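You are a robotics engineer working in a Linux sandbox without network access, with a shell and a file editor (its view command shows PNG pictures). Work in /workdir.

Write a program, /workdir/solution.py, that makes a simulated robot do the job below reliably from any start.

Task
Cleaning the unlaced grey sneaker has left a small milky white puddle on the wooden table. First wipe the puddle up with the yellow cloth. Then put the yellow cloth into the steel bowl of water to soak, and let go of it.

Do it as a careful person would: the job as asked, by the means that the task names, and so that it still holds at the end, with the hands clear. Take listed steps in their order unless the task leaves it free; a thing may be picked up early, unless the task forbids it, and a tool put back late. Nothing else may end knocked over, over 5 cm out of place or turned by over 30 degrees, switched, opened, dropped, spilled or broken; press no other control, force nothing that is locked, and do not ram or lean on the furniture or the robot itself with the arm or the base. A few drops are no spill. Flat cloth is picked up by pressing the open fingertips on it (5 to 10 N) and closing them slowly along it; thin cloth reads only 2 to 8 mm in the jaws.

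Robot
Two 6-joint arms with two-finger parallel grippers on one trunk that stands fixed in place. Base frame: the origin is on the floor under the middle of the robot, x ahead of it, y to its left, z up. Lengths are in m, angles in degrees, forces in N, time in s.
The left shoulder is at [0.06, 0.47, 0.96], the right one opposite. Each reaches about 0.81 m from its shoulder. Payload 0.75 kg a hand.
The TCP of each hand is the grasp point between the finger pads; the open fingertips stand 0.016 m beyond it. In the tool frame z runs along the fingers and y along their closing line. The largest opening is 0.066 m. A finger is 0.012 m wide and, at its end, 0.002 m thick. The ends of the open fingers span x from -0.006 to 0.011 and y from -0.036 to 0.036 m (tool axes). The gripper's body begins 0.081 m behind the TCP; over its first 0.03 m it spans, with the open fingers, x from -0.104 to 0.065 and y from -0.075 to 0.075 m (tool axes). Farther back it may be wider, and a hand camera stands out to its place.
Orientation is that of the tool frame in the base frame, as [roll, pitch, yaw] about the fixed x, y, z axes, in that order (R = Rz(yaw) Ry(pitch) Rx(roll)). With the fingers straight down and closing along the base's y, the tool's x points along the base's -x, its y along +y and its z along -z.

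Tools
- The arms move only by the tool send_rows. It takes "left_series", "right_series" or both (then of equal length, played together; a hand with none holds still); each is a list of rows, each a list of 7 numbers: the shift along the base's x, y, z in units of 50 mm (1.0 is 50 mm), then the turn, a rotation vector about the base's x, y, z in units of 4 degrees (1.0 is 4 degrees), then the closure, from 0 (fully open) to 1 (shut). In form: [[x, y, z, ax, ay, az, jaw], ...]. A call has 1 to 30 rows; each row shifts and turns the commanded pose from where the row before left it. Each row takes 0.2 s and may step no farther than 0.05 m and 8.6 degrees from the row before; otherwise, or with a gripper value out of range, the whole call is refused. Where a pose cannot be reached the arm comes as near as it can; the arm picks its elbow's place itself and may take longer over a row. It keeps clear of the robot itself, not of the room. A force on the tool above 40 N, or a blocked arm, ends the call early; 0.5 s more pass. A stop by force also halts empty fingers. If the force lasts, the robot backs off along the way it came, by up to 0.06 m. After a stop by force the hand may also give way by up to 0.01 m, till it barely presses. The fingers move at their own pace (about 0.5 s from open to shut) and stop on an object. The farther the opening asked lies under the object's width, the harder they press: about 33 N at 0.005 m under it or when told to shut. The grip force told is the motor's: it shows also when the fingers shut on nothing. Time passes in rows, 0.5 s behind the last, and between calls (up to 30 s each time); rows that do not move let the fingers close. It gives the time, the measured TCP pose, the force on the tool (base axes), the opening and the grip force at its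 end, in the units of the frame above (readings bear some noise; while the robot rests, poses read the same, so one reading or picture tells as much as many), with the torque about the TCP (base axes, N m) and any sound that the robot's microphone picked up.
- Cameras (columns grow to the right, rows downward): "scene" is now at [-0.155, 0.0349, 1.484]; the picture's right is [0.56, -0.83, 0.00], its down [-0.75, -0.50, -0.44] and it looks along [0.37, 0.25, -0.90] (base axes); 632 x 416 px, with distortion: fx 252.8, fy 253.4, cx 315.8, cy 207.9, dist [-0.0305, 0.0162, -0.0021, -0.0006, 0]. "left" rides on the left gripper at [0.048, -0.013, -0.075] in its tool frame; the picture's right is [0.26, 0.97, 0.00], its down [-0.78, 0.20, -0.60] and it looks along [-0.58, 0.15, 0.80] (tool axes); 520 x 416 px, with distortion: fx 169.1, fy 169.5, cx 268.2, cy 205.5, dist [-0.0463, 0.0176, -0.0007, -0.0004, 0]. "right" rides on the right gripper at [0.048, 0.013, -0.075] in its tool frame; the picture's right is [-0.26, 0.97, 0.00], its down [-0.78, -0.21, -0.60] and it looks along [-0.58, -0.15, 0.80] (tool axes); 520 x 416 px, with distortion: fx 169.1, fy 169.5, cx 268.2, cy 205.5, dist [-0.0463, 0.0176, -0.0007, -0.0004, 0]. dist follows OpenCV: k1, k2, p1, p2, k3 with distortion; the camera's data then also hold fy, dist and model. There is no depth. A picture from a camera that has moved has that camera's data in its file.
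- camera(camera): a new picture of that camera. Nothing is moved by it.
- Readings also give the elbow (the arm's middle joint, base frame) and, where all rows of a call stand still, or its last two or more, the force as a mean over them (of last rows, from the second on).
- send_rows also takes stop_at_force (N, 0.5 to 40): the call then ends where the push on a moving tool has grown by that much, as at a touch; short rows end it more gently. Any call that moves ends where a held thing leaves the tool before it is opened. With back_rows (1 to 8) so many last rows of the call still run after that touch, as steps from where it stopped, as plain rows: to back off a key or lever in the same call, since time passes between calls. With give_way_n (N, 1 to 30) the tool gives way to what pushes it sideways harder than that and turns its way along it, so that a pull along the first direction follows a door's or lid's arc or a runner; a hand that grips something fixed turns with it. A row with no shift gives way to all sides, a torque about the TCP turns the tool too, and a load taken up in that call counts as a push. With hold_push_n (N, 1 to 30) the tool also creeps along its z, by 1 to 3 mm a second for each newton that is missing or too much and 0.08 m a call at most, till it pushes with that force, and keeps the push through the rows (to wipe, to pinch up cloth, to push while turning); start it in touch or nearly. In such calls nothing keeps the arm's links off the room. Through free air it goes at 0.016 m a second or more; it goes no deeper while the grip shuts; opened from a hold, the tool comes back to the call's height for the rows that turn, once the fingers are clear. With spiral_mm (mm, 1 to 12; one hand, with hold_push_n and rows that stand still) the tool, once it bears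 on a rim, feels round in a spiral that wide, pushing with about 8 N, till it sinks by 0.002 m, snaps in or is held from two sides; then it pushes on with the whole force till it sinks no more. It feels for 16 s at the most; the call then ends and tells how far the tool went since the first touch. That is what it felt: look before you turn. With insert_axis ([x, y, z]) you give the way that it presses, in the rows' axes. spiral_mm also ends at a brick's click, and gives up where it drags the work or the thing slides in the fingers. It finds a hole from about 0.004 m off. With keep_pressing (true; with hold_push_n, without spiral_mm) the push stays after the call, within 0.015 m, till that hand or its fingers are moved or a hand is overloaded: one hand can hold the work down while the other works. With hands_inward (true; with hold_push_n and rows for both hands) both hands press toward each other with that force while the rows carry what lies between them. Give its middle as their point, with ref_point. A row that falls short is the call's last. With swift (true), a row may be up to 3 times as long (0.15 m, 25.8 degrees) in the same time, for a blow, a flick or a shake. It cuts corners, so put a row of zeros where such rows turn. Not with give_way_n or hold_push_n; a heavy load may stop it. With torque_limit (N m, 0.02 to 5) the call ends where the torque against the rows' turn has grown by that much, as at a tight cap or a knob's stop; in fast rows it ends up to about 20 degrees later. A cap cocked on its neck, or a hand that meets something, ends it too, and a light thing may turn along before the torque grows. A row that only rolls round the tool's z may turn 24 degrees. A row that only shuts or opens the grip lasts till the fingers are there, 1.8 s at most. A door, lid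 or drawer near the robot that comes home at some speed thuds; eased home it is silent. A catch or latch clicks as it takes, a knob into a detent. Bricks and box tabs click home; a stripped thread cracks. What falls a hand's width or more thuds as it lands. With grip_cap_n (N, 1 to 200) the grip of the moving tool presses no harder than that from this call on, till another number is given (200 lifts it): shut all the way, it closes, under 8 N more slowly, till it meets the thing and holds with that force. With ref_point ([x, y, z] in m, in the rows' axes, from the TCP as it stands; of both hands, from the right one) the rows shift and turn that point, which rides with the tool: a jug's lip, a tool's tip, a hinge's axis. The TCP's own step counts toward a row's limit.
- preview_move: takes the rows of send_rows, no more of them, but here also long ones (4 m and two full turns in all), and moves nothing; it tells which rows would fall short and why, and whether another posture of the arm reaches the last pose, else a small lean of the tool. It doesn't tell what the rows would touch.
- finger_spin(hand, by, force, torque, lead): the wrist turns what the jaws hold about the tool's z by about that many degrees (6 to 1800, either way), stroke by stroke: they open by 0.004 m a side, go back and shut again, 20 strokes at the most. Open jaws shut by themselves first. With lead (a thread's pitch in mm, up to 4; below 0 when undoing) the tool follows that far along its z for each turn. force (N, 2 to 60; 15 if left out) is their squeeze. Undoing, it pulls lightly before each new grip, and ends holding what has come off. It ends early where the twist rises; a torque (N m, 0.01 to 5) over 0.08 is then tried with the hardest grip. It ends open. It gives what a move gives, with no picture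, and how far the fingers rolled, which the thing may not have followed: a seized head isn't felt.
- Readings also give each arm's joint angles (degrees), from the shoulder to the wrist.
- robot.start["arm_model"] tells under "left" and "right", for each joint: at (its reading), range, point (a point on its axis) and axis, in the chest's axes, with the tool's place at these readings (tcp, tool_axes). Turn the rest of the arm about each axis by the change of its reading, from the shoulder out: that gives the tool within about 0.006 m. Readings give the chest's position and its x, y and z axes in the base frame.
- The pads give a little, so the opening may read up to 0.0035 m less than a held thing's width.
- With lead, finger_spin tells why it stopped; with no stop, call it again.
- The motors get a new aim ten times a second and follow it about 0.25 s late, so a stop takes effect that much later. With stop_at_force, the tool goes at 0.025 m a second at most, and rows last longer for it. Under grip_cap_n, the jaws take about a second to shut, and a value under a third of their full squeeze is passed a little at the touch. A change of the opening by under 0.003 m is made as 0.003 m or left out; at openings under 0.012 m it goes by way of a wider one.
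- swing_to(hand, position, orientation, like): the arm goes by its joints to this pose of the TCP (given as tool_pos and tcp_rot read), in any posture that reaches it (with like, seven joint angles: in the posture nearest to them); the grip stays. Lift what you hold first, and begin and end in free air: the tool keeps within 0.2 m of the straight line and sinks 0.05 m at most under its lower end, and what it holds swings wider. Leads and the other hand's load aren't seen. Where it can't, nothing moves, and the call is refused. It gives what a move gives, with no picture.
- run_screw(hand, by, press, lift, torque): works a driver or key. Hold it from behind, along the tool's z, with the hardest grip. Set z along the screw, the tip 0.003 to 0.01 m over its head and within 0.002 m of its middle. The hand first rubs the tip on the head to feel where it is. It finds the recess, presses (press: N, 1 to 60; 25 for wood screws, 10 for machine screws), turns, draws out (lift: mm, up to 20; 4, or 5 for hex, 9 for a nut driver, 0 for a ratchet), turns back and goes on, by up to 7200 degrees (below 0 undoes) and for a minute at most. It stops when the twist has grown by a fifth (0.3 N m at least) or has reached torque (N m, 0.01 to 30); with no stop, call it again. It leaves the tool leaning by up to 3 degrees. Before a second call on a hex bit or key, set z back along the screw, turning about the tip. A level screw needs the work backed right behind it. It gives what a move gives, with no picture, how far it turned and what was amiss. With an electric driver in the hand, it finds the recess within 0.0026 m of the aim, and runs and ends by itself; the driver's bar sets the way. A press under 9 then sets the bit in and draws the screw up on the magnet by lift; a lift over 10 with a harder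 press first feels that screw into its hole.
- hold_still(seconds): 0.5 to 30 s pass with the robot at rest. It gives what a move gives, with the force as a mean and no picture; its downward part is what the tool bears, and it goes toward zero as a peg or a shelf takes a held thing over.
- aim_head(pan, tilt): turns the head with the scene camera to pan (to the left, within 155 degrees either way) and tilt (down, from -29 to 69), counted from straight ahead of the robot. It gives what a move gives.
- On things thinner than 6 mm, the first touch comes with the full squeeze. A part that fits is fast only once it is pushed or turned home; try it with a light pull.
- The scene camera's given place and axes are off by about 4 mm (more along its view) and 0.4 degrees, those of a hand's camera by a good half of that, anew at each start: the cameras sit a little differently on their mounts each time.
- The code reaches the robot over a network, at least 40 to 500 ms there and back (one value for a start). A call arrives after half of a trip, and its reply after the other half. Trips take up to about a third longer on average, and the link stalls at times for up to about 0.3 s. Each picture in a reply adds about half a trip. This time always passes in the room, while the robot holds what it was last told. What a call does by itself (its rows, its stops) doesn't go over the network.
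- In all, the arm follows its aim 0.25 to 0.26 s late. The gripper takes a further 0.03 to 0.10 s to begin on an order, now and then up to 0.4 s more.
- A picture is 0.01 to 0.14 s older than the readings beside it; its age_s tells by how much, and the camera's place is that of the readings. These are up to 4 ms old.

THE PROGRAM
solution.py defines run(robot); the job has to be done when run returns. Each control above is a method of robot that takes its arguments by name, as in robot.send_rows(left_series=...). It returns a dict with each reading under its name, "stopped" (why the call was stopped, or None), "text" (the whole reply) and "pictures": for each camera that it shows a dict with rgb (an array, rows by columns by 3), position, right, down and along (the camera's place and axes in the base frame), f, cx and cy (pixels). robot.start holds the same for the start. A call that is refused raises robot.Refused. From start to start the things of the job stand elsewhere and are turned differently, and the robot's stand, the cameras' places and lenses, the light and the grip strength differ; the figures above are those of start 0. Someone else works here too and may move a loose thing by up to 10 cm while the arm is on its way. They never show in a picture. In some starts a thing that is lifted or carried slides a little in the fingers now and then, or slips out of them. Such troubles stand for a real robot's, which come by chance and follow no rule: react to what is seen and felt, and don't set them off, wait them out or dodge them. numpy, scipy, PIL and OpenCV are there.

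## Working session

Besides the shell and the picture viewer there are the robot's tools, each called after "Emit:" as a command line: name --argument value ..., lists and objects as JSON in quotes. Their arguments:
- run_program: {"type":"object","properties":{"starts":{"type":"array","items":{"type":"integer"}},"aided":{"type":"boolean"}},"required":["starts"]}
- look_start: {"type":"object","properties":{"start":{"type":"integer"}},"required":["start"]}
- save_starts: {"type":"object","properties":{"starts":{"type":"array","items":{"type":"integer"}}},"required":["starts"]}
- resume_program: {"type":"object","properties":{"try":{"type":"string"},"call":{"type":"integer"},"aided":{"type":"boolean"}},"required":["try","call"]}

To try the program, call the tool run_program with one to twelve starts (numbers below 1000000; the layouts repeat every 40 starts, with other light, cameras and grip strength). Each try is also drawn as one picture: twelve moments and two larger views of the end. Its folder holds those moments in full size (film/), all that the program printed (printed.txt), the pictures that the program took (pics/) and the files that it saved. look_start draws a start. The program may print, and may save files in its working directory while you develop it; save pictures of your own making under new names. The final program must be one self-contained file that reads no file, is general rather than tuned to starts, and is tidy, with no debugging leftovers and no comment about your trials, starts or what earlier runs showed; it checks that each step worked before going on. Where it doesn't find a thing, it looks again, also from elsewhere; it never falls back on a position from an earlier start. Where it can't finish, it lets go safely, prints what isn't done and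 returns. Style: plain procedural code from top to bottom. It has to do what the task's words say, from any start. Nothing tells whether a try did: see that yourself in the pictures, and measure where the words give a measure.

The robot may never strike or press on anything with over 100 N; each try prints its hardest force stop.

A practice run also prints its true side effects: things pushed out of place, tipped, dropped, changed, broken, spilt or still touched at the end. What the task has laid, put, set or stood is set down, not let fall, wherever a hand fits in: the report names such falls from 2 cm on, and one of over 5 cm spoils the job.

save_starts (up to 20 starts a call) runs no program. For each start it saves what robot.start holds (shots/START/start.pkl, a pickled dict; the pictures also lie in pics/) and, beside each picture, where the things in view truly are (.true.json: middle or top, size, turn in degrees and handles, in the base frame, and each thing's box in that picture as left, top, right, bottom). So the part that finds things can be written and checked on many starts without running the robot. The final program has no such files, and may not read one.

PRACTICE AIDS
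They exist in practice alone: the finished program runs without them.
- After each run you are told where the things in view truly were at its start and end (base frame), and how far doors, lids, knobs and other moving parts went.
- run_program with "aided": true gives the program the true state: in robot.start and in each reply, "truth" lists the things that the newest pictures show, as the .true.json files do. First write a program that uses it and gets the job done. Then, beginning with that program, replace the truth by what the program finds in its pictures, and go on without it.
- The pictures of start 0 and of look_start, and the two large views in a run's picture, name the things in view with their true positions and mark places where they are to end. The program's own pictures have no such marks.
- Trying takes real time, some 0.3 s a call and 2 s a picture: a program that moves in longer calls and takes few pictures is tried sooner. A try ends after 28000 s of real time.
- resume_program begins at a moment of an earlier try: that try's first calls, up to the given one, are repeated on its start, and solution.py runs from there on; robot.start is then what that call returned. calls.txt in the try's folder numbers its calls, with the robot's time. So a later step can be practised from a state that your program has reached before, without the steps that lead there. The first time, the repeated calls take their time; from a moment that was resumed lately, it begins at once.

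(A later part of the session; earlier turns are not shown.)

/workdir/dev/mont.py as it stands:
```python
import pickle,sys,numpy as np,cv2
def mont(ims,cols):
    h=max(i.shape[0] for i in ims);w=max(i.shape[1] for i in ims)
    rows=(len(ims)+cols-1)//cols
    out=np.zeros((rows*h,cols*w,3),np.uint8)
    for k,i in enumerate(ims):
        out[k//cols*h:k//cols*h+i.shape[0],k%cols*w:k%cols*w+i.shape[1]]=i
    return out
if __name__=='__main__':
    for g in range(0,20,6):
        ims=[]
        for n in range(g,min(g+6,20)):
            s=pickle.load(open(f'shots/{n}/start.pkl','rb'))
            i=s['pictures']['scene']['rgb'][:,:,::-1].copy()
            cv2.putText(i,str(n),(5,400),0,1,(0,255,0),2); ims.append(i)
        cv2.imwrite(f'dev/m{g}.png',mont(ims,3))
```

View /workdir/dev/a.png

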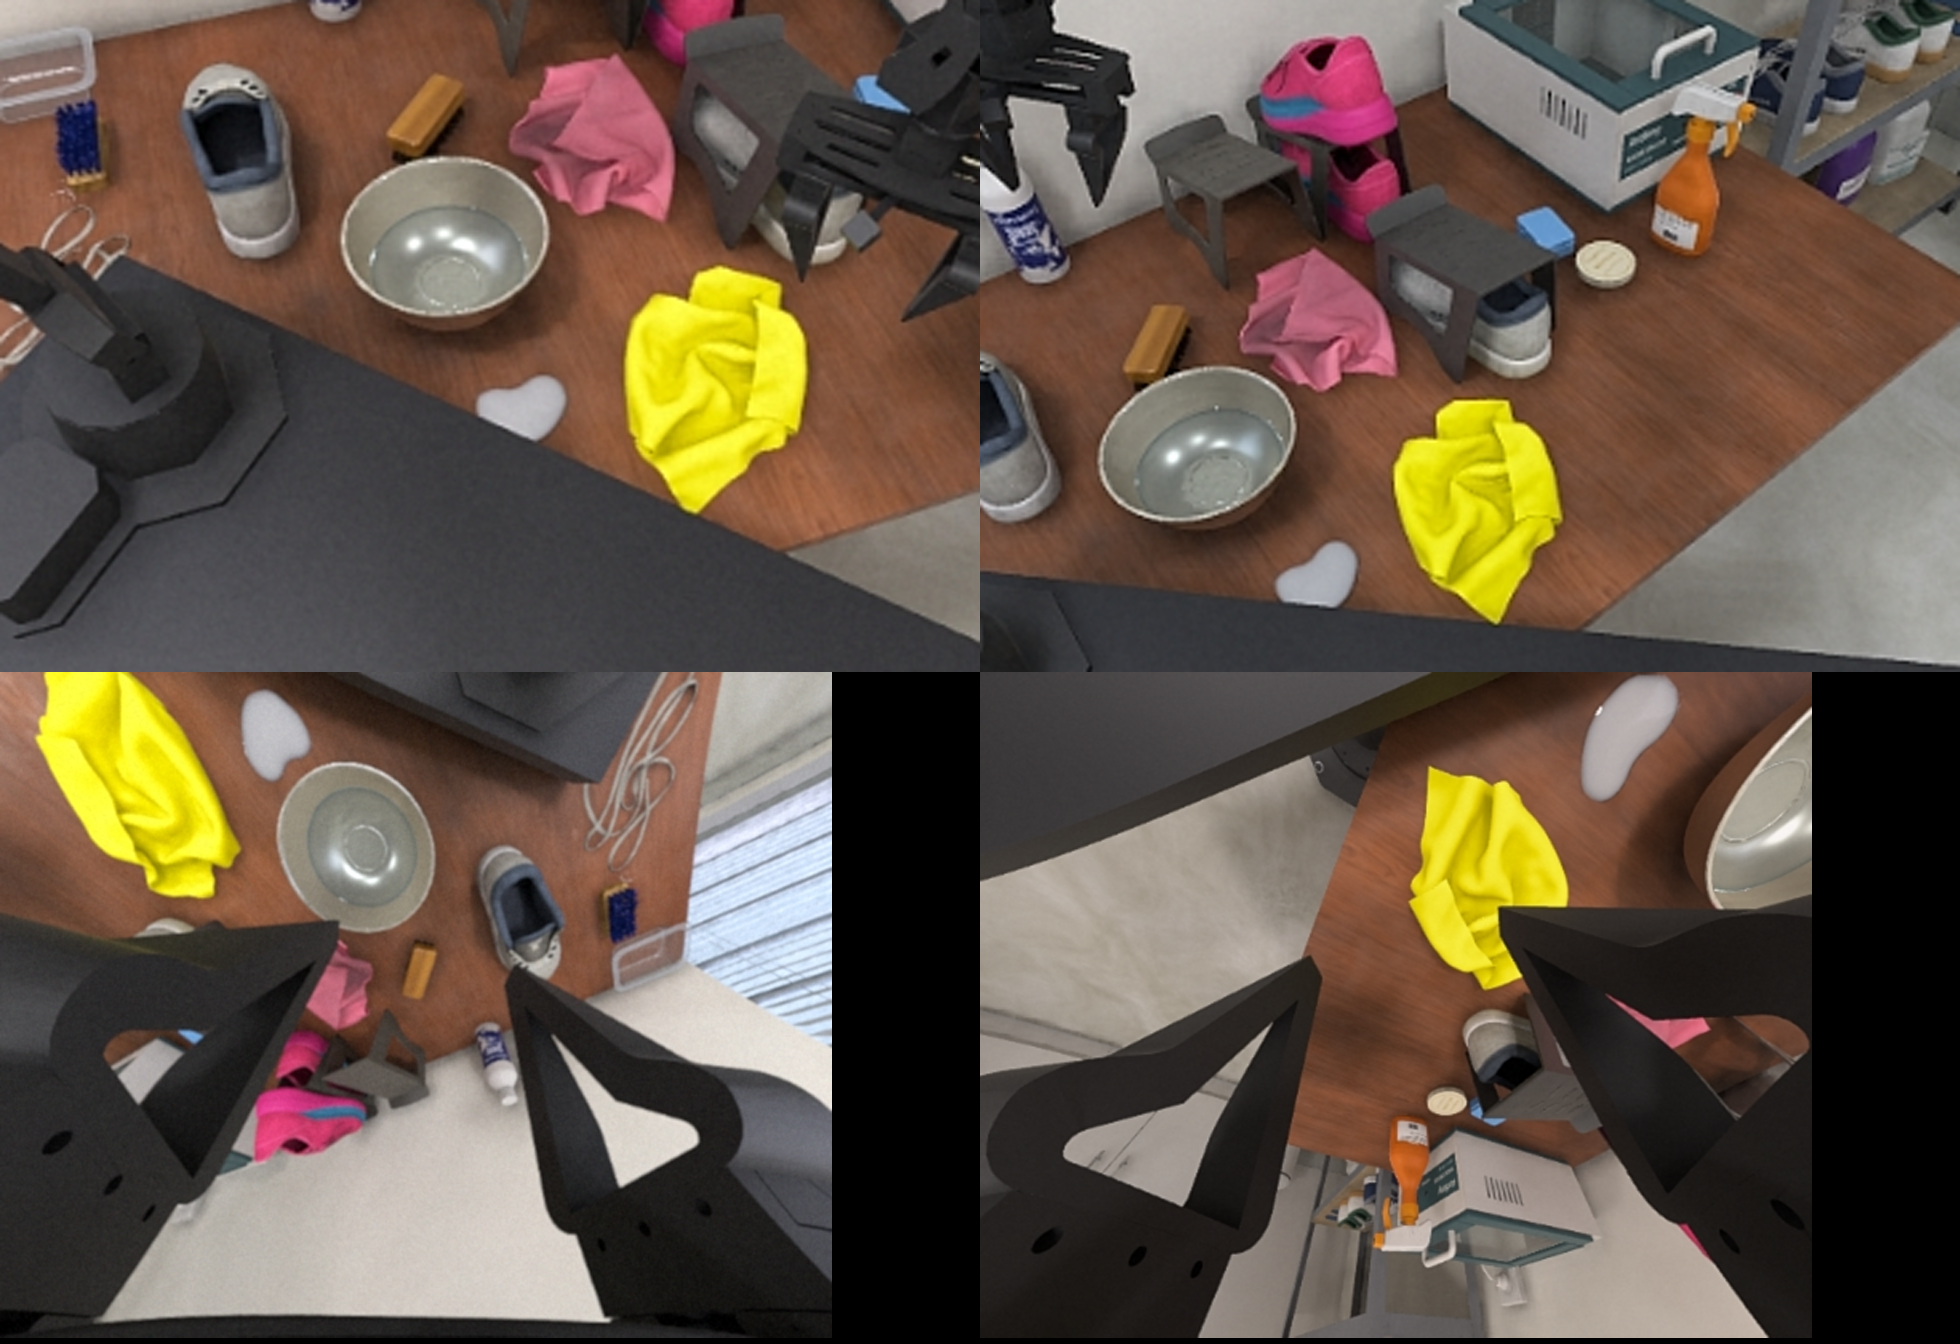

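```bash
cd /workdir && cat > dev/geo.py <<'E'
import numpy as np,cv2,pickle,json
def K(p): return np.array([[p['f'],0,p['cx']],[0,p.get('fy',p['f']),p['cy']],[0,0,1.]])
def Rm(p): return np.array([p['right'],p['down'],p['along']],float)
def rays(p,uv):
    uv=np.asarray(uv,float).reshape(-1,1,2)
    n=cv2.undistortPointsIter(uv,K(p),np.asarray(p['dist'],float),None,None,(3,50,1e-9)).reshape(-1,2)
    return np.c_[n,np.ones(len(n))]@Rm(p)
def onplane(p,uv,z):
    d=rays(p,uv);o=np.asarray(p['position']);return o+d*((z-o[2])/d[:,2])[:,None]
def proj(p,P):
    c=(np.asarray(P,float).reshape(-1,3)-p['position'])@Rm(p).T
    z=np.maximum(c[:,2],1e-6);x=c[:,0]/z;y=c[:,1]/z;r=x*x+y*y
    k1,k2,p1,p2,k3=p['dist'];s=1+k1*r+k2*r*r+k3*r**3
    u=(x*s+2*p1*x*y+p2*(r+2*x*x))*p['f']+p['cx'];v=(y*s+p1*(r+2*y*y)+2*p2*x*y)*p['fy']+p['cy']
    bad=(c[:,2]<0.01)|(r>6)
    u[bad]=-1e4;v[bad]=-1e4
    return np.c_[u,v]
def top(p,z,x=(0.05,0.75),y=(-0.2,0.7),res=0.001,grid=True):
    xs=np.arange(x[1],x[0],-res);ys=np.arange(y[1],y[0],-res)
    Y,X=np.meshgrid(ys,xs)
    uv=proj(p,np.c_[X.ravel(),Y.ravel(),np.full(X.size,z)]).astype(np.float32).reshape(*X.shape,2)
    im=cv2.remap(p['rgb'][:,:,::-1].copy(),uv[...,0],uv[...,1],cv2.INTER_LINEAR)
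    if grid:
        for g in np.arange(-1,1,0.1):
            r=int(round((x[1]-g)/res));c=int(round((y[1]-g)/res))
            if 0<=r<im.shape[0]: im[r,::4]=(0,255,0);cv2.putText(im,f'{g:.1f}',(2,r),0,.4,(0,255,0))
            if 0<=c<im.shape[1]: im[::4,c]=(0,255,0);cv2.putText(im,f'{g:.1f}',(c,12),0,.4,(0,255,0))
    return im
def load(n): return pickle.load(open(f'/workdir/shots/{n}/start.pkl','rb'))
def loadpic(path):
    p=json.load(open(path.replace('.png','.json')))
    for k in ('position','right','down','along','dist'): p[k]=np.array(p[k],float)
    p['rgb']=cv2.imread(path)[:,:,::-1].copy();return p
E
cd dev && python3 -c "
from geo import *
from mont import mont
s=load(13)
ims=[top(s['pictures'][c],0.75) for c in ('scene','left','right')]+[top(s['pictures'][c],0.837) for c in ('scene','left','right')]
ims=[ims[i] for i in (0,3,1,4,2,5)]
cv2.imwrite('a.png',mont(ims,2))
"
```

```text
(no output)
```

View /workdir/dev/a.png

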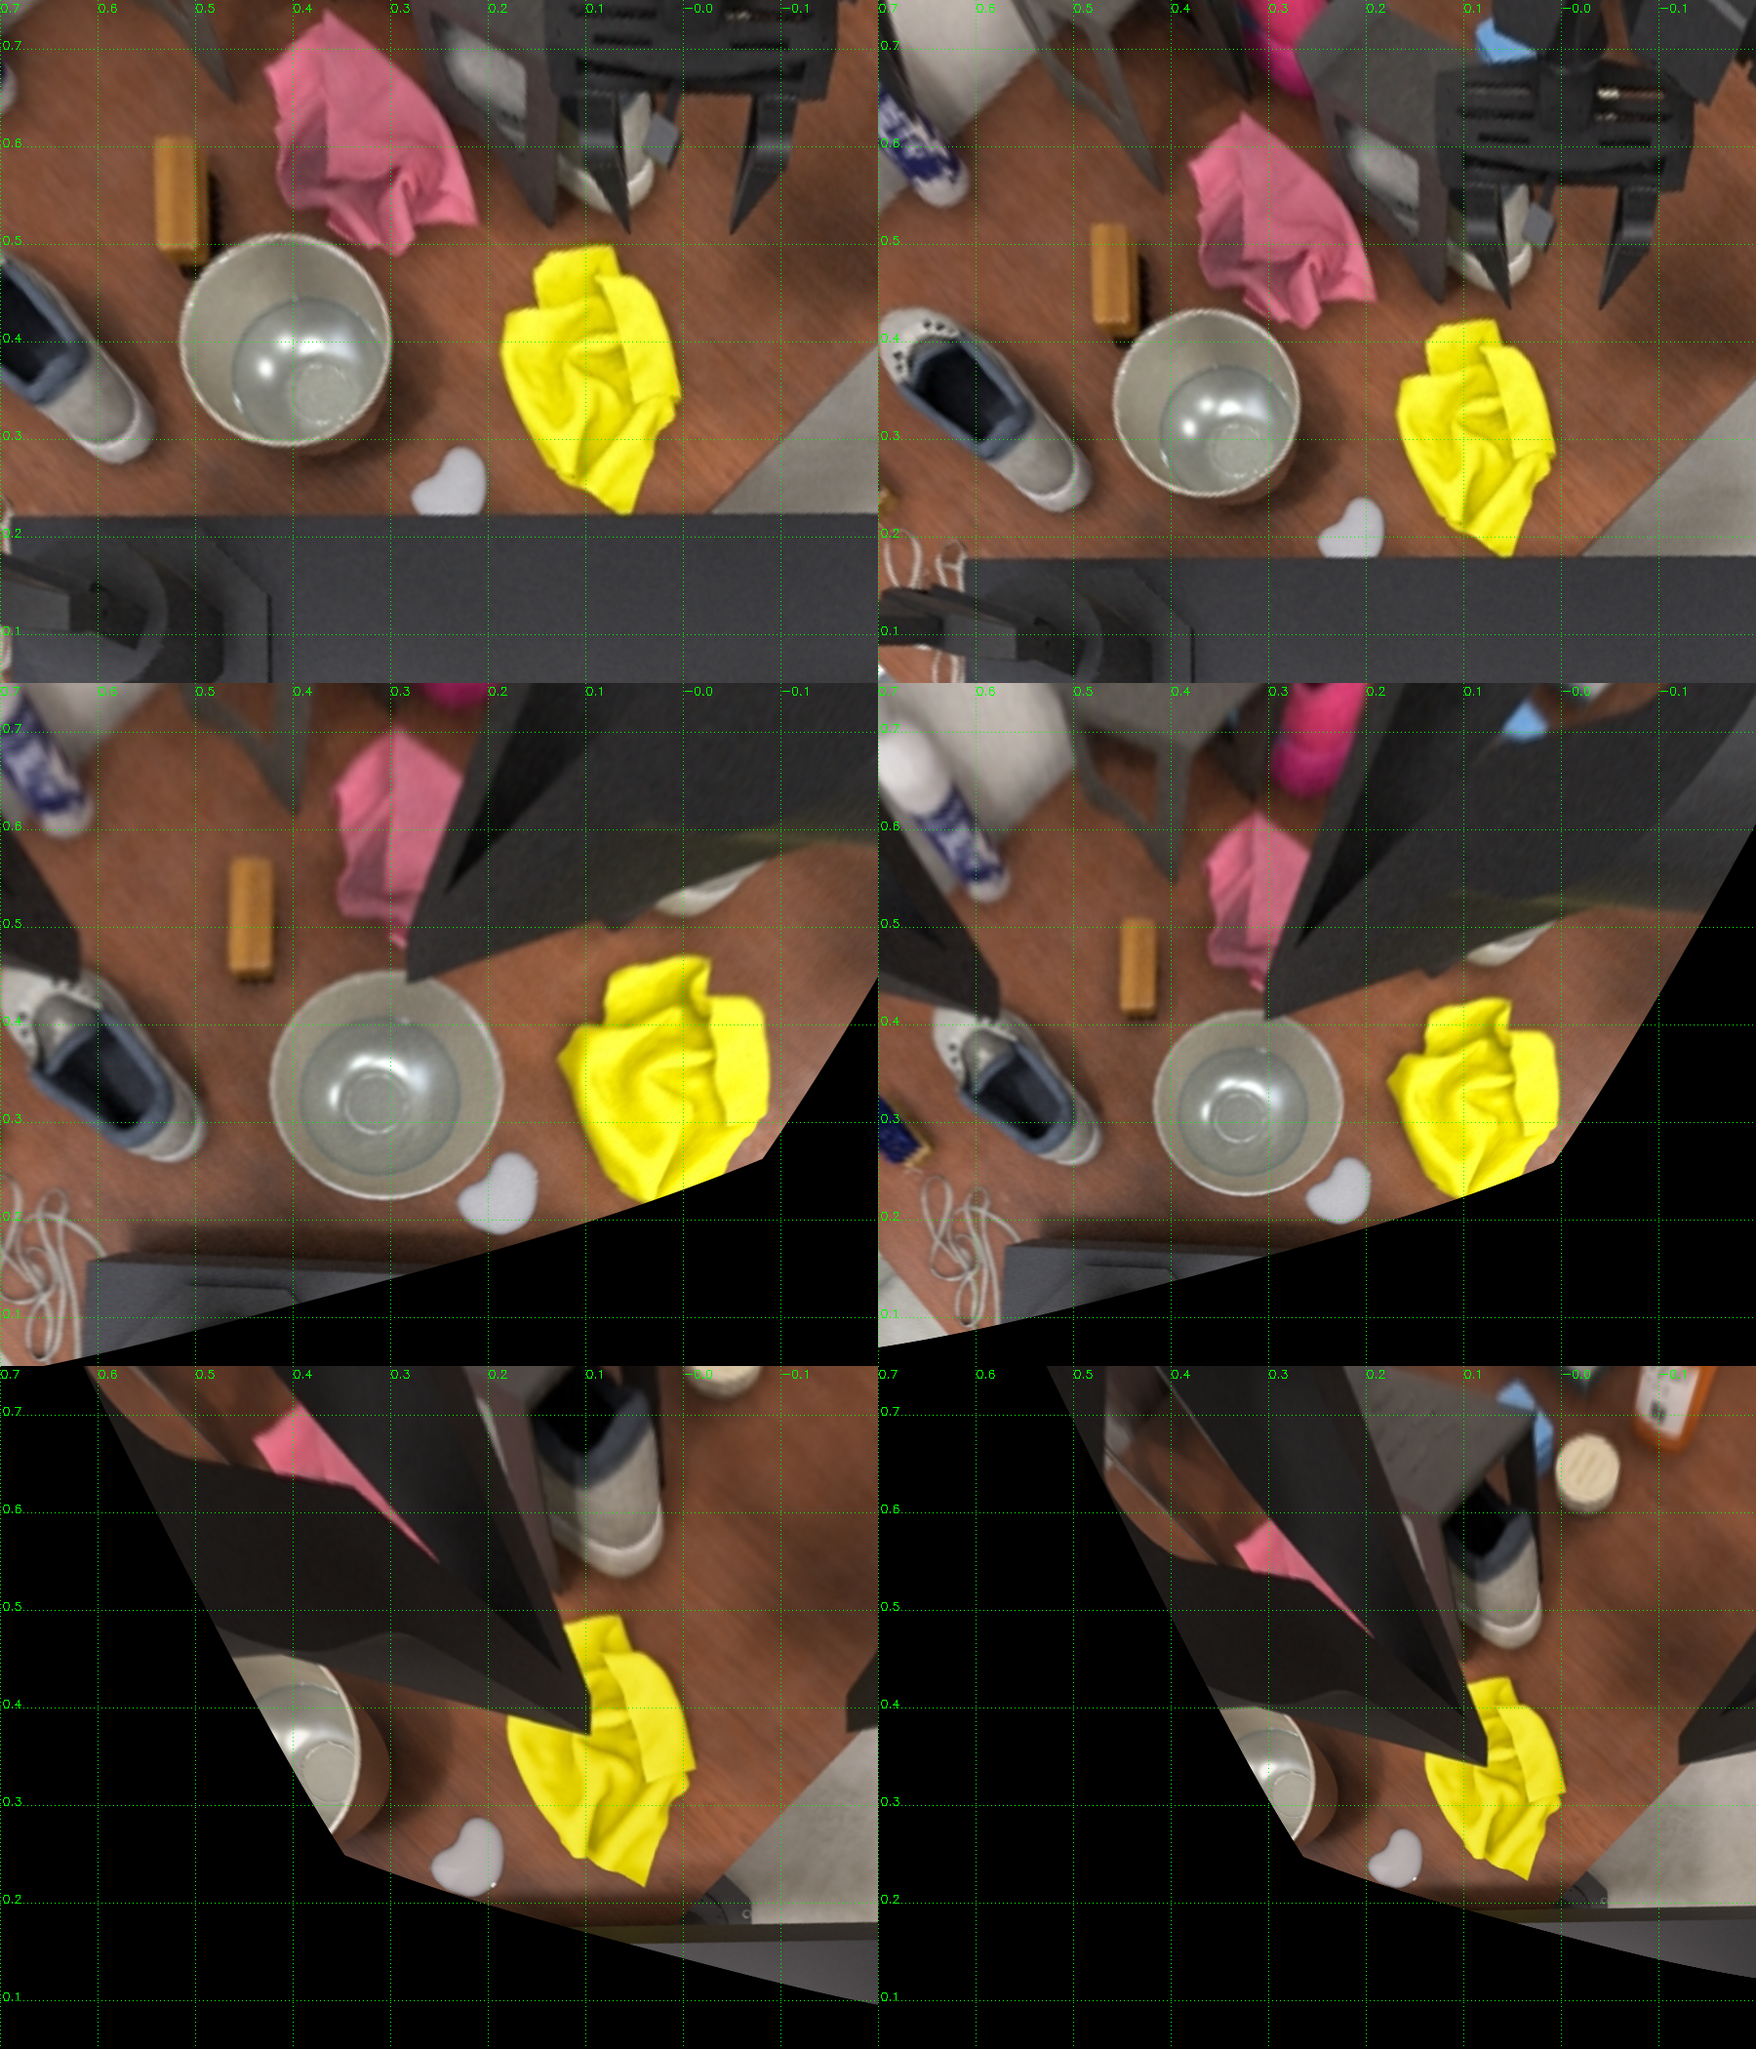

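```bash
cd /workdir && cat > dev/lib.py <<'E'
import numpy as np, cv2, time
from scipy.spatial.transform import Rotation as Rot
DOWN = Rot.from_euler('xyz',[180,0,180],degrees=True)
S={}
def show(tag,r,h='left'):
    print(f"{tag:12s} t={r['t']:.1f} p={r[h+'_tool_pos']} r={r[h+'_tcp_rot']} F={r[h+'_wrist_force']} w={r[h+'_gripper_width']} g={r[h+'_grip_force']} stop={r['stopped']}")
def rows_for(dp,dr,jaw,step=0.04,n=None):
    n=n or int(max(1,np.ceil(np.linalg.norm(dp)/step),np.ceil(np.linalg.norm(dr)/7)))
    return [[*(np.asarray(dp)/n/0.05).tolist(),*(np.asarray(dr)/n/4).tolist(),jaw]]*n
def delta(h,pos,rot):
    r=S['r'];dp=np.asarray(pos,float)-r[h+'_tool_pos']
    dr=(rot*Rot.from_euler('xyz',r[h+'_tcp_rot'],degrees=True).inv()).as_rotvec(degrees=True) if rot is not None else np.zeros(3)
    return dp,dr
def send(robot,h,rows,tag='',**k):
    r=robot.send_rows(**{h+'_series':rows},**k);S['r']=r;show(tag,r,h);return r
def move(robot,h,pos,rot,jaw,step=0.04,tag='',**k):
    dp,dr=delta(h,pos,rot)
    print('   aim',np.round(pos,4))
    return send(robot,h,rows_for(dp,dr,jaw,step),tag,**k)
def truth(r,names=('microfibre cloth','steel bowl')):
    t=r.get('truth')
    if t is None: return
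    if isinstance(t,dict): t=t.get('things',t)
    for x in t:
        if x['name'] in names: print('     TRUE',{k:v for k,v in x.items() if k!='box'})
E
cat dev/lib.py > solution.py; cat >> solution.py <<'E'
def run(robot):
    S['r']=robot.start
    print(robot.start['truth'])
    for p in ([0.25,0.22,0.768],[0.21,0.22,0.768],[0.19,0.22,0.768],[0.5,-0.08,0.766],[0.55,-0.12,0.766],[0.45,0.0,1.05]):
        for lean in (0,15):
            dp,dr=delta('left',p,Rot.from_rotvec([0,lean,0],degrees=True)*DOWN)
            r=robot.preview_move(left_series=rows_for([dp[0],dp[1],0],dr,1,n=1)+rows_for([0,0,dp[2]],[0,0,0],1,n=1))
            print(p,lean,r['text'],list(r.keys()))
    r=robot.aim_head(pan=20,tilt=55);print(r['text'],list(r['pictures']))
    r=move(robot,'left',[0.388,0.047,0.95],DOWN,0,tag='over');print(r['text'],list(r['pictures']))
    r=send(robot,'left',[[0,0,0,0,0,0,0]]*3,'still')
    r=send(robot,'left',[[0,0,0,0,0,0,0]]*3,'still')
    r=move(robot,'left',[0.388,0.047,0.83],DOWN,0,tag='low')
    r=send(robot,'left',[[0,0,0,0,0,0,0]]*3,'still')
    robot.camera(camera='scene');robot.camera(camera='left')
    for i in range(16):
        r=send(robot,'left',[[0,0,-0.1,0,0,0,0]]+[[0,0,0,0,0,0,0]]*2,'down')
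        if r['left_wrist_force'][2]>14: break
    robot.camera(camera='scene');robot.camera(camera='left')
    r=send(robot,'left',[[0,0,0,0,0,0,j] for j in np.linspace(0.1,1,10)]+[[0,0,0,0,0,0,1]]*2,'close',hold_push_n=6);print(r['text'])
    robot.camera(camera='scene');r=robot.camera(camera='left');truth(r)
    r=move(robot,'left',[0.388,0.047,1.0],DOWN,1,step=0.02,tag='lift');print(r['text'])
    r=robot.camera(camera='scene');truth(r);robot.camera(camera='left');robot.camera(camera='right')
E
```

```text
(no output)
```

Emit:
run_program --starts '[0]' --aided true

```text
start 0: the program ran to its end; ended at 46 s after 44 calls; force stops 0; side effects: yellow cloth is still touched; picture: runs/003_start0/film.png
truly, at the start (base frame, m): microfibre cloth middle [0.388, 0.047, 0.768], its own corners [[0.248, 0.012, 0.753], [0.348, 0.005, 0.778], [0.493, 0.097, 0.764], [0.365, 0.119, 0.752]], 45% lying open; steel bowl middle [0.393, 0.331, 0.793], turned -39.0 degrees; unlaced sneaker middle [0.41, 0.594, 0.814], turned 45.0 degrees; horsehair brush middle [0.543, 0.444, 0.771], turned 1.0 degrees; shoelace middle [0.183, 0.656, 0.752]; wooden block brush middle [0.343, 0.757, 0.772], turned 43.0 degrees; bottle cap middle [0.686, 0.659, 0.931], turned -57.0 degrees; microfibre cloth middle [0.613, 0.264, 0.762], its own corners [[0.603, 0.178, 0.757], [0.578, 0.317, 0.768], [0.679, 0.362, 0.752], [0.534, 0.31, 0.768]], 44% lying open
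truly, at the end (base frame, m): microfibre cloth middle [0.381, 0.039, 0.919], its own corners [[0.297, 0.014, 0.86], [0.414, 0.033, 0.82], [0.442, 0.018, 0.84], [0.316, 0.076, 0.865]], 24% lying open; steel bowl middle [0.393, 0.331, 0.793], turned -39.0 degrees; shoe stacker middle [0.662, 0.104, 0.824], turned -47.0 degrees; laced sneaker middle [0.654, 0.098, 0.805], turned 51.0 degrees; microfibre cloth middle [0.613, 0.264, 0.762], its own corners [[0.603, 0.178, 0.757], [0.578, 0.317, 0.768], [0.679, 0.362, 0.752], [0.534, 0.31, 0.768]], 44% lying open; tin lid middle [0.753, -0.074, 0.767], turned -35.0 degrees
e cloth', 'centre': [0.39, 0.044, 0.766], 'corners': [[0.486, 0.104, 0.768], [0.269, 0.054, 0.755], [0.252, -0.001, 0.756], [0.507, 0.037, 0.777]], 'top_z': 0.797, 'own_corners': [[0.252, -0.001, 0.756], [0.355, 0.008, 0.78], [0.495, 0.098, 0.762], [0.362, 0.117, 0.752]], 'lies_open': 0.42}
     TRUE {'name': 'steel bowl', 'centre': [0.393, 0.331, 0.793], 'size': [0.184, 0.181, 0.087], 'yaw': -39.0, 'tilt': 0, 'foot_top_z': [0.75, 0.837]}
     TRUE {'name': 'microfibre cloth', 'centre': [0.613, 0.264, 0.762], 'corners': [[0.747, 0.315, 0.76], [0.68, 0.37, 0.762], [0.506, 0.263, 0.773], [0.545, 0.162, 0.755]], 'top_z': 0.789, 'own_corners': [[0.603, 0.178, 0.757], [0.578, 0.317, 0.768], [0.679, 0.362, 0.752], [0.534, 0.31, 0.768]], 'lies_open': 0.44}
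   aim [0.388 0.047 1.   ]
lift         t=44.3 p=[0.3874, 0.046, 0.9785] r=[178.4, -1.1, 180.0] F=[-7.4, 10.4, -7.1] w=0.0034 g=33.1 stop=None
t: 44.3
left_tool_pos: [0.3874, 0.046, 0.9785]
left_tcp_rot: [178.4, -1.1, 180.0]
left_wrist_force: [-7.4, 10.4, -7.1]
left_wrist_torque: [-0.27, -0.23, 0.0]
left_gripper_width: 0.0034
left_grip_force: 33.1
left_joint angles: [52.3, 41.8, 0.0, 41.7, -0.1, 98.5, 52.3]
left_elbow: [0.2089, 0.2769, 1.1438]
right_tool_pos: [0.3958, -0.4705, 1.0358]
right_tcp_rot: [-180.0, -0.4, 179.9]
right_wrist_force: [1.8, 1.0, -0.4]
right_wrist_torque: [-0.06, -0.01, -0.02]
right_gripper_width: 0.066
right_grip_force: 0.0
right_joint angles: [-0.1, -3.9, 0.0, 99.3, 0.0, 85.1, -0.1]
right_elbow: [0.0989, -0.4699, 1.2629]
left joints allow a turn about the tool's z of: [220.0, -120.0]
chest position: [0.0001, 0.0, 0.9601]
chest axes: [[1.0, 0.0, 0.0], [0.0, 1.0, 0.0], [0.0, 0.0, 1.0]]
head pan, tilt: [20.0, 54.9]
     TRUE {'name': 'microfibre cloth', 'centre': [0.379, 0.039, 0.919], 'corners': [[0.412, 0.113, 0.896], [0.276, 0.042, 0.966], [0.388, -0.035, 0.894], [0.457, -0.003, 0.857]], 'top_z': 0.999, 'own_corners': [[0.294, 0.012, 0.861], [0.408, 0.034, 0.819], [0.435, 0.016, 0.839], [0.314, 0.079, 0.867]], 'lies_open': 0.24}
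     TRUE {'name': 'steel bowl', 'centre': [0.393, 0.331, 0.793], 'size': [0.184, 0.181, 0.087], 'yaw': -39.0, 'tilt': 0, 'foot_top_z': [0.75, 0.837]}
     TRUE {'name': 'microfibre cloth', 'centre': [0.613, 0.264, 0.762], 'corners': [[0.747, 0.315, 0.76], [0.68, 0.37, 0.762], [0.506, 0.263, 0.773], [0.545, 0.162, 0.755]], 'top_z': 0.789, 'own_corners': [[0.603, 0.178, 0.757], [0.578, 0.317, 0.768], [0.679, 0.362, 0.752], [0.534, 0.31, 0.768]], 'lies_open': 0.44}
```

```bash
cd /workdir; ls runs/003_start0 runs/003_start0/*/; cut -c1-330 runs/003_start0/printed.txt | grep -v '^right_\|^chest'; cat runs/003_start0/calls.txt | cut -c1-150 | tail -32
```

```text
runs/003_start0:
calls.txt
film
film.png
pics
printed.txt
solution.py

runs/003_start0/film/:
00_0s.png
01_7s.png
02_13s.png
03_13s.png
04_19s.png
05_24s.png
06_30s.png
07_34s.png
08_40s.png
09_41s.png
10_45s.png
11_46s.png

runs/003_start0/pics/:
000_left.json
000_left.png
000_right.json
000_right.png
000_scene.json
000_scene.png
021_scene.json
021_scene.png
022_left.json
022_left.png
041_scene.json
041_scene.png
042_left.json
042_left.png
045_scene.json
045_scene.png
046_left.json
046_left.png
048_scene.json
048_scene.png
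049_left.json
049_left.png
050_right.json
050_right.png
[{'name': 'microfibre cloth', 'centre': [0.388, 0.047, 0.768], 'corners': [[0.493, 0.097, 0.764], [0.366, 0.128, 0.77], [0.248, 0.012, 0.753], [0.414, -0.029, 0.768]], 'top_z': 0.801, 'own_corners': [[0.248, 0.012, 0.753], [0.348, 0.005, 0.778], [0.493, 0.097, 0.764], [0.365, 0.119, 0.752]], 'lies_open': 0.45}, {'name': 'steel b
[0.25, 0.22, 0.768] 0 every row is in reach ['stopped', 'text', 'every row is in reach', 'truth', 'pictures']
[0.25, 0.22, 0.768] 15 every row is in reach ['stopped', 'text', 'every row is in reach', 'truth', 'pictures']
[0.21, 0.22, 0.768] 0 every row is in reach ['stopped', 'text', 'every row is in reach', 'truth', 'pictures']
[0.21, 0.22, 0.768] 15 every row is in reach ['stopped', 'text', 'every row is in reach', 'truth', 'pictures']
[0.19, 0.22, 0.768] 0 left hand would fall short: row 2 (row 2: the arm would meet the robot's body; short by 0.063 m and 0.0 degrees; no clear posture reaches the last pose from here; it does with the tool turned by [0.0, 30.0, 0.0] degrees about the base axes) ['stopped', 'text', 'left hand would fall short', 'truth', 'picture
[0.19, 0.22, 0.768] 15 left hand would fall short: row 2 (row 2: the arm would meet the robot's body; short by 0.078 m and 0.0 degrees; no clear posture reaches the last pose from here; it does with the tool turned by [-10.0, 11.0, 3.0] degrees about the base axes) ['stopped', 'text', 'left hand would fall short', 'truth', 'pict
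[0.5, -0.08, 0.766] 0 left hand would fall short: row 1, 2 (row 1: the arm is stretched; short by 0.189 m and 0.0 degrees; no clear posture reaches the last pose from here) ['stopped', 'text', 'left hand would fall short', 'truth', 'pictures']
[0.5, -0.08, 0.766] 15 left hand would fall short: row 1, 2 (row 1: joint 5 at its end (1 is at the shoulder); short by 0.215 m and 6.0 degrees; no clear posture reaches the last pose from here) ['stopped', 'text', 'left hand would fall short', 'truth', 'pictures']
[0.55, -0.12, 0.766] 0 left hand would fall short: row 1, 2 (row 1: the arm is stretched; short by 0.254 m and 0.0 degrees; no clear posture reaches the last pose from here) ['stopped', 'text', 'left hand would fall short', 'truth', 'pictures']
[0.55, -0.12, 0.766] 15 left hand would fall short: row 1, 2 (row 1: the arm is stretched; short by 0.279 m and 7.0 degrees; no clear posture reaches the last pose from here) ['stopped', 'text', 'left hand would fall short', 'truth', 'pictures']
[0.45, 0.0, 1.05] 0 left hand would fall short: row 1, 2 (row 1: the arm is stretched; short by 0.087 m and 0.0 degrees; no clear posture reaches the last pose from here) ['stopped', 'text', 'left hand would fall short', 'truth', 'pictures']
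[0.45, 0.0, 1.05] 15 left hand would fall short: row 1, 2 (row 1: joint 5 at its end (1 is at the shoulder); short by 0.117 m and 4.0 degrees; no clear posture reaches the last pose from here) ['stopped', 'text', 'left hand would fall short', 'truth', 'pictures']
t: 4.4
left_tool_pos: [0.3319, 0.4675, 1.0452]
left_tcp_rot: [-179.9, -0.4, 179.9]
left_wrist_force: [-2.5, -0.1, -0.7]
left_wrist_torque: [0.07, -0.12, 0.0]
left_gripper_width: 0.066
left_grip_force: 0.1
left_joint angles: [0.5, -16.1, 0.0, 109.9, 0.1, 86.6, 0.4]
left_elbow: [0.0341, 0.47, 1.2649]
head pan, tilt: [20.0, 54.9] []
   aim [0.388 0.047 0.95 ]
over         t=7.3 p=[0.3848, 0.0517, 0.948] r=[179.4, -0.1, 179.9] F=[-12.4, 16.7, -5.4] w=0.066 g=0.0 stop=None
t: 7.3
left_tool_pos: [0.3848, 0.0517, 0.948]
left_tcp_rot: [179.4, -0.1, 179.9]
left_wrist_force: [-12.4, 16.7, -5.4]
left_wrist_torque: [-0.31, -0.13, -0.02]
left_gripper_width: 0.066
left_grip_force: 0.0
left_joint angles: [52.3, 38.0, 0.0, 54.2, -0.2, 88.3, 52.2]
left_elbow: [0.2021, 0.2869, 1.1601]
left joints allow a turn about the tool's z of: [220.0, -120.0]
head pan, tilt: [20.0, 54.9] []
still        t=8.7 p=[0.3853, 0.0506, 0.9478] r=[179.4, -0.1, 179.9] F=[-13.8, 18.7, -4.4] w=0.066 g=0.1 stop=None
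still        t=10.1 p=[0.3853, 0.0504, 0.9479] r=[179.4, -0.1, 179.9] F=[-11.7, 16.9, -4.2] w=0.066 g=0.0 stop=None
   aim [0.388 0.047 0.83 ]
low          t=11.4 p=[0.3883, 0.0457, 0.8334] r=[-179.8, 0.6, 179.9] F=[0.9, -2.5, 4.8] w=0.066 g=0.1 stop=None
still        t=12.8 p=[0.3883, 0.0457, 0.8323] r=[-179.7, 0.6, 179.9] F=[1.8, -1.7, 4.6] w=0.066 g=0.1 stop=None
down         t=14.9 p=[0.3881, 0.0464, 0.827] r=[-179.9, 0.5, 179.9] F=[0.0, 0.3, 4.7] w=0.066 g=0.1 stop=None
down         t=16.3 p=[0.3885, 0.0461, 0.8227] r=[-179.7, 0.6, 179.9] F=[2.7, -3.3, 5.9] w=0.066 g=0.1 stop=None
down         t=17.6 p=[0.3888, 0.046, 0.8179] r=[-179.8, 0.6, 179.9] F=[2.3, -2.7, 5.5] w=0.066 g=0.1 stop=None
down         t=19.0 p=[0.3888, 0.0458, 0.813] r=[-179.8, 0.6, 179.9] F=[1.8, -2.7, 4.7] w=0.066 g=0.1 stop=None
down         t=20.4 p=[0.389, 0.0456, 0.8085] r=[-179.7, 0.6, 179.9] F=[2.4, -3.0, 6.0] w=0.066 g=0.1 stop=None
down         t=21.8 p=[0.3891, 0.0455, 0.8026] r=[-179.8, 0.6, 179.9] F=[0.9, -1.3, 5.8] w=0.066 g=0.1 stop=None
down         t=23.1 p=[0.3889, 0.0459, 0.7969] r=[-179.9, 0.5, 179.8] F=[0.8, -0.7, 4.8] w=0.066 g=0.1 stop=None
down         t=24.5 p=[0.3893, 0.045, 0.7929] r=[-179.8, 0.6, 179.8] F=[3.5, -3.6, 5.7] w=0.066 g=0.1 stop=None
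down         t=25.8 p=[0.3895, 0.0449, 0.7876] r=[-179.8, 0.6, 179.8] F=[2.2, -2.1, 4.9] w=0.066 g=0.1 stop=None
down         t=27.2 p=[0.3892, 0.0454, 0.7828] r=[-179.8, 0.6, 179.8] F=[2.9, -3.2, 5.3] w=0.066 g=0.1 stop=None
down         t=28.6 p=[0.389, 0.0456, 0.7779] r=[-179.8, 0.6, 179.8] F=[0.1, 0.6, 5.0] w=0.066 g=0.0 stop=None
down         t=29.9 p=[0.3888, 0.046, 0.7716] r=[180.0, 0.5, 179.8] F=[-0.8, 0.9, 4.9] w=0.066 g=0.1 stop=None
down         t=31.3 p=[0.3891, 0.0455, 0.7683] r=[-179.9, 0.6, 179.8] F=[-2.9, 4.0, 6.7] w=0.066 g=0.1 stop=None
down         t=32.7 p=[0.3896, 0.0449, 0.7678] r=[-179.6, 0.8, 179.8] F=[-4.7, 7.4, 11.9] w=0.066 g=0.0 stop=None
down         t=34.0 p=[0.3906, 0.0438, 0.7677] r=[-179.3, 1.1, 179.9] F=[-2.7, 3.2, 17.3] w=0.066 g=0.1 stop=None
close        t=40.4 p=[0.3906, 0.0435, 0.7677] r=[-179.4, 1.0, 179.9] F=[-1.7, 2.3, 10.9] w=0.0034 g=33.0 stop=None
t: 40.4
left_tool_pos: [0.3906, 0.0435, 0.7677]
left_tcp_rot: [-179.4, 1.0, 179.9]
left_wrist_force: [-1.7, 2.3, 10.9]
left_mean force: [-4.16, 5.52, 10.71]
left_wrist_torque: [0.21, 0.17, 0.0]
left_gripper_width: 0.0034
left_grip_force: 33.0
left_joint angles: [52.4, 50.5, 0.0, 66.8, -0.5, 61.7, 52.4]
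left_elbow: [0.2241, 0.257, 1.1052]
left joints allow a turn about the tool's z of: [220.0, -120.0]
head pan, tilt: [20.0, 54.9]
     TRUE {'name': 'microfibre cloth', 'centre': [0.39, 0.044, 0.766], 'corners': [[0.486, 0.104, 0.768], [0.269, 0.054, 0.755], [0.252, -0.001, 0.756], [0.507, 0.037, 0.777]], 'top_z': 0.797, 'own_corners': [[0.252, -0.001, 0.756], [0.355, 0.008, 0.78], [0.495, 0.098, 0.762], [0.362, 0.117, 0.752]], 'lies_open': 0.42}
     TRUE {'name': 'steel bowl', 'centre': [0.393, 0.331, 0.793], 'size': [0.184, 0.181, 0.087], 'yaw': -39.0, 'tilt': 0, 'foot_top_z': [0.75, 0.837]}
     TRUE {'name': 'microfibre cloth', 'centre': [0.613, 0.264, 0.762], 'corners': [[0.747, 0.315, 0.76], [0.68, 0.37, 0.762], [0.506, 0.263, 0.773], [0.545, 0.162, 0.755]], 'top_z': 0.789, 'own_corners': [[0.603, 0.178, 0.757], [0.578, 0.317, 0.768], [0.679, 0.362, 0.752], [0.534, 0.31, 0.768]], 'lies_open': 0.44}
   aim [0.388 0.047 1.   ]
lift         t=44.3 p=[0.3874, 0.046, 0.9785] r=[178.4, -1.1, 180.0] F=[-7.4, 10.4, -7.1] w=0.0034 g=33.1 stop=None
t: 44.3
left_tool_pos: [0.3874, 0.046, 0.9785]
left_tcp_rot: [178.4, -1.1, 180.0]
left_wrist_force: [-7.4, 10.4, -7.1]
left_wrist_torque: [-0.27, -0.23, 0.0]
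left_gripper_width: 0.0034
left_grip_force: 33.1
left_joint angles: [52.3, 41.8, 0.0, 41.7, -0.1, 98.5, 52.3]
left_elbow: [0.2089, 0.2769, 1.1438]
left joints allow a turn about the tool's z of: [220.0, -120.0]
head pan, tilt: [20.0, 54.9]
     TRUE {'name': 'microfibre cloth', 'centre': [0.379, 0.039, 0.919], 'corners': [[0.412, 0.113, 0.896], [0.276, 0.042, 0.966], [0.388, -0.035, 0.894], [0.457, -0.003, 0.857]], 'top_z': 0.999, 'own_corners': [[0.294, 0.012, 0.861], [0.408, 0.034, 0.819], [0.435, 0.016, 0.839], [0.314, 0.079, 0.867]], 'lies_open': 0.24}
     TRUE {'name': 'steel bowl', 'centre': [0.393, 0.331, 0.793], 'size': [0.184, 0.181, 0.087], 'yaw': -39.0, 'tilt': 0, 'foot_top_z': [0.75, 0.837]}
     TRUE {'name': 'microfibre cloth', 'centre': [0.613, 0.264, 0.762], 'corners': [[0.747, 0.315, 0.76], [0.68, 0.37, 0.762], [0.506, 0.263, 0.773], [0.545, 0.162, 0.755]], 'top_z': 0.789, 'own_corners': [[0.603, 0.178, 0.757], [0.578, 0.317, 0.768], [0.679, 0.362, 0.752], [0.534, 0.31, 0.768]], 'lies_open': 0.44}
13 4.4 s aim_head
14 7.3 s send_rows
15 8.7 s send_rows
16 10.1 s send_rows
17 11.4 s send_rows
18 12.8 s send_rows
19 13.1 s camera
20 13.4 s camera
21 14.9 s send_rows
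22 16.3 s send_rows
23 17.6 s send_rows
24 19.0 s send_rows
25 20.4 s send_rows
26 21.8 s send_rows
27 23.1 s send_rows
28 24.5 s send_rows
29 25.8 s send_rows
30 27.2 s send_rows
31 28.6 s send_rows
32 29.9 s send_rows
33 31.3 s send_rows
34 32.7 s send_rows
35 34.0 s send_rows
36 34.3 s camera
37 34.7 s camera
38 40.4 s send_rows
39 40.6 s camera
40 41.0 s camera
41 44.3 s send_rows
42 44.5 s camera
43 44.9 s camera
44 45.3 s camera
```

View /workdir/runs/003_start0/film.png

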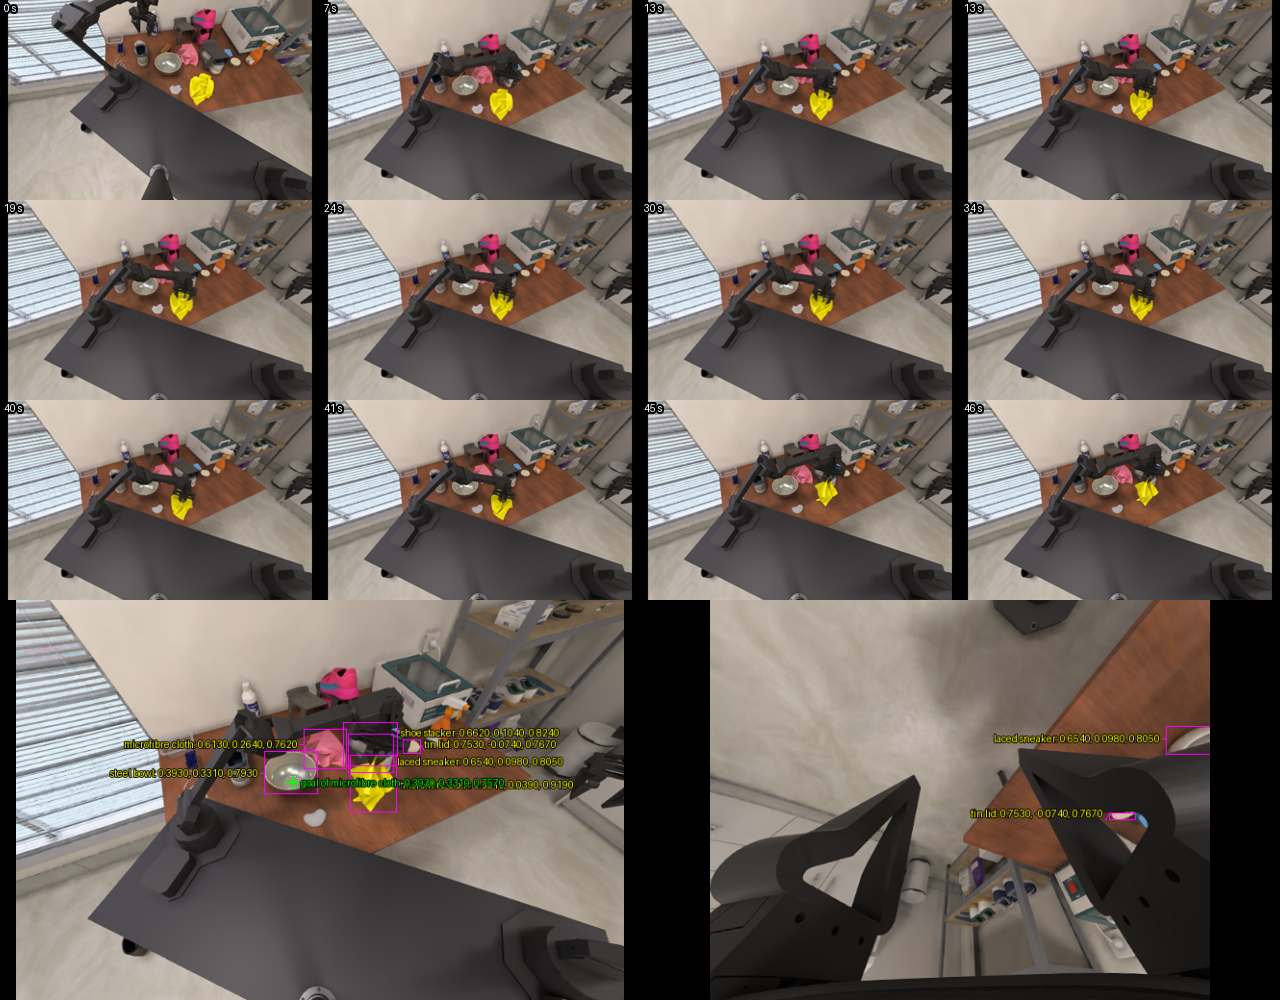

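```bash
cd /workdir && cat > dev/pm.py <<'E'
import sys,glob,cv2,os,numpy as np
sys.path.insert(0,'/workdir/dev')
from mont import mont
from geo import *
d=sys.argv[1]; pats=sys.argv[2:] or ['*']
fs=sorted(set(f for p in pats for f in glob.glob(f'{d}/pics/{p}.png') if not os.path.basename(f).startswith('000')))
ims=[]
for f in fs:
    i=cv2.imread(f)
    if 'scene' in f:
        p=loadpic(f);u,v=proj(p,[0.36,0.19,0.82])[0].astype(int)
        i=cv2.copyMakeBorder(i,200,200,200,200,0);u+=200;v+=200
        w=int(p['f']*0.42);h=int(w*0.8)
        i=cv2.resize(i[v-h:v+h,u-w:u+w],(490,392),interpolation=cv2.INTER_CUBIC)
    else: i=cv2.resize(i,(490,392))
    cv2.putText(i,os.path.basename(f)[:-4],(5,385),0,.6,(0,255,0),2);ims.append(i)
cv2.imwrite('/workdir/dev/a.png',mont(ims,min(4,len(ims))))
print(len(ims))
E
python3 dev/pm.py runs/003_start0 '04*' '021*' '050*'
```

```text
8
```

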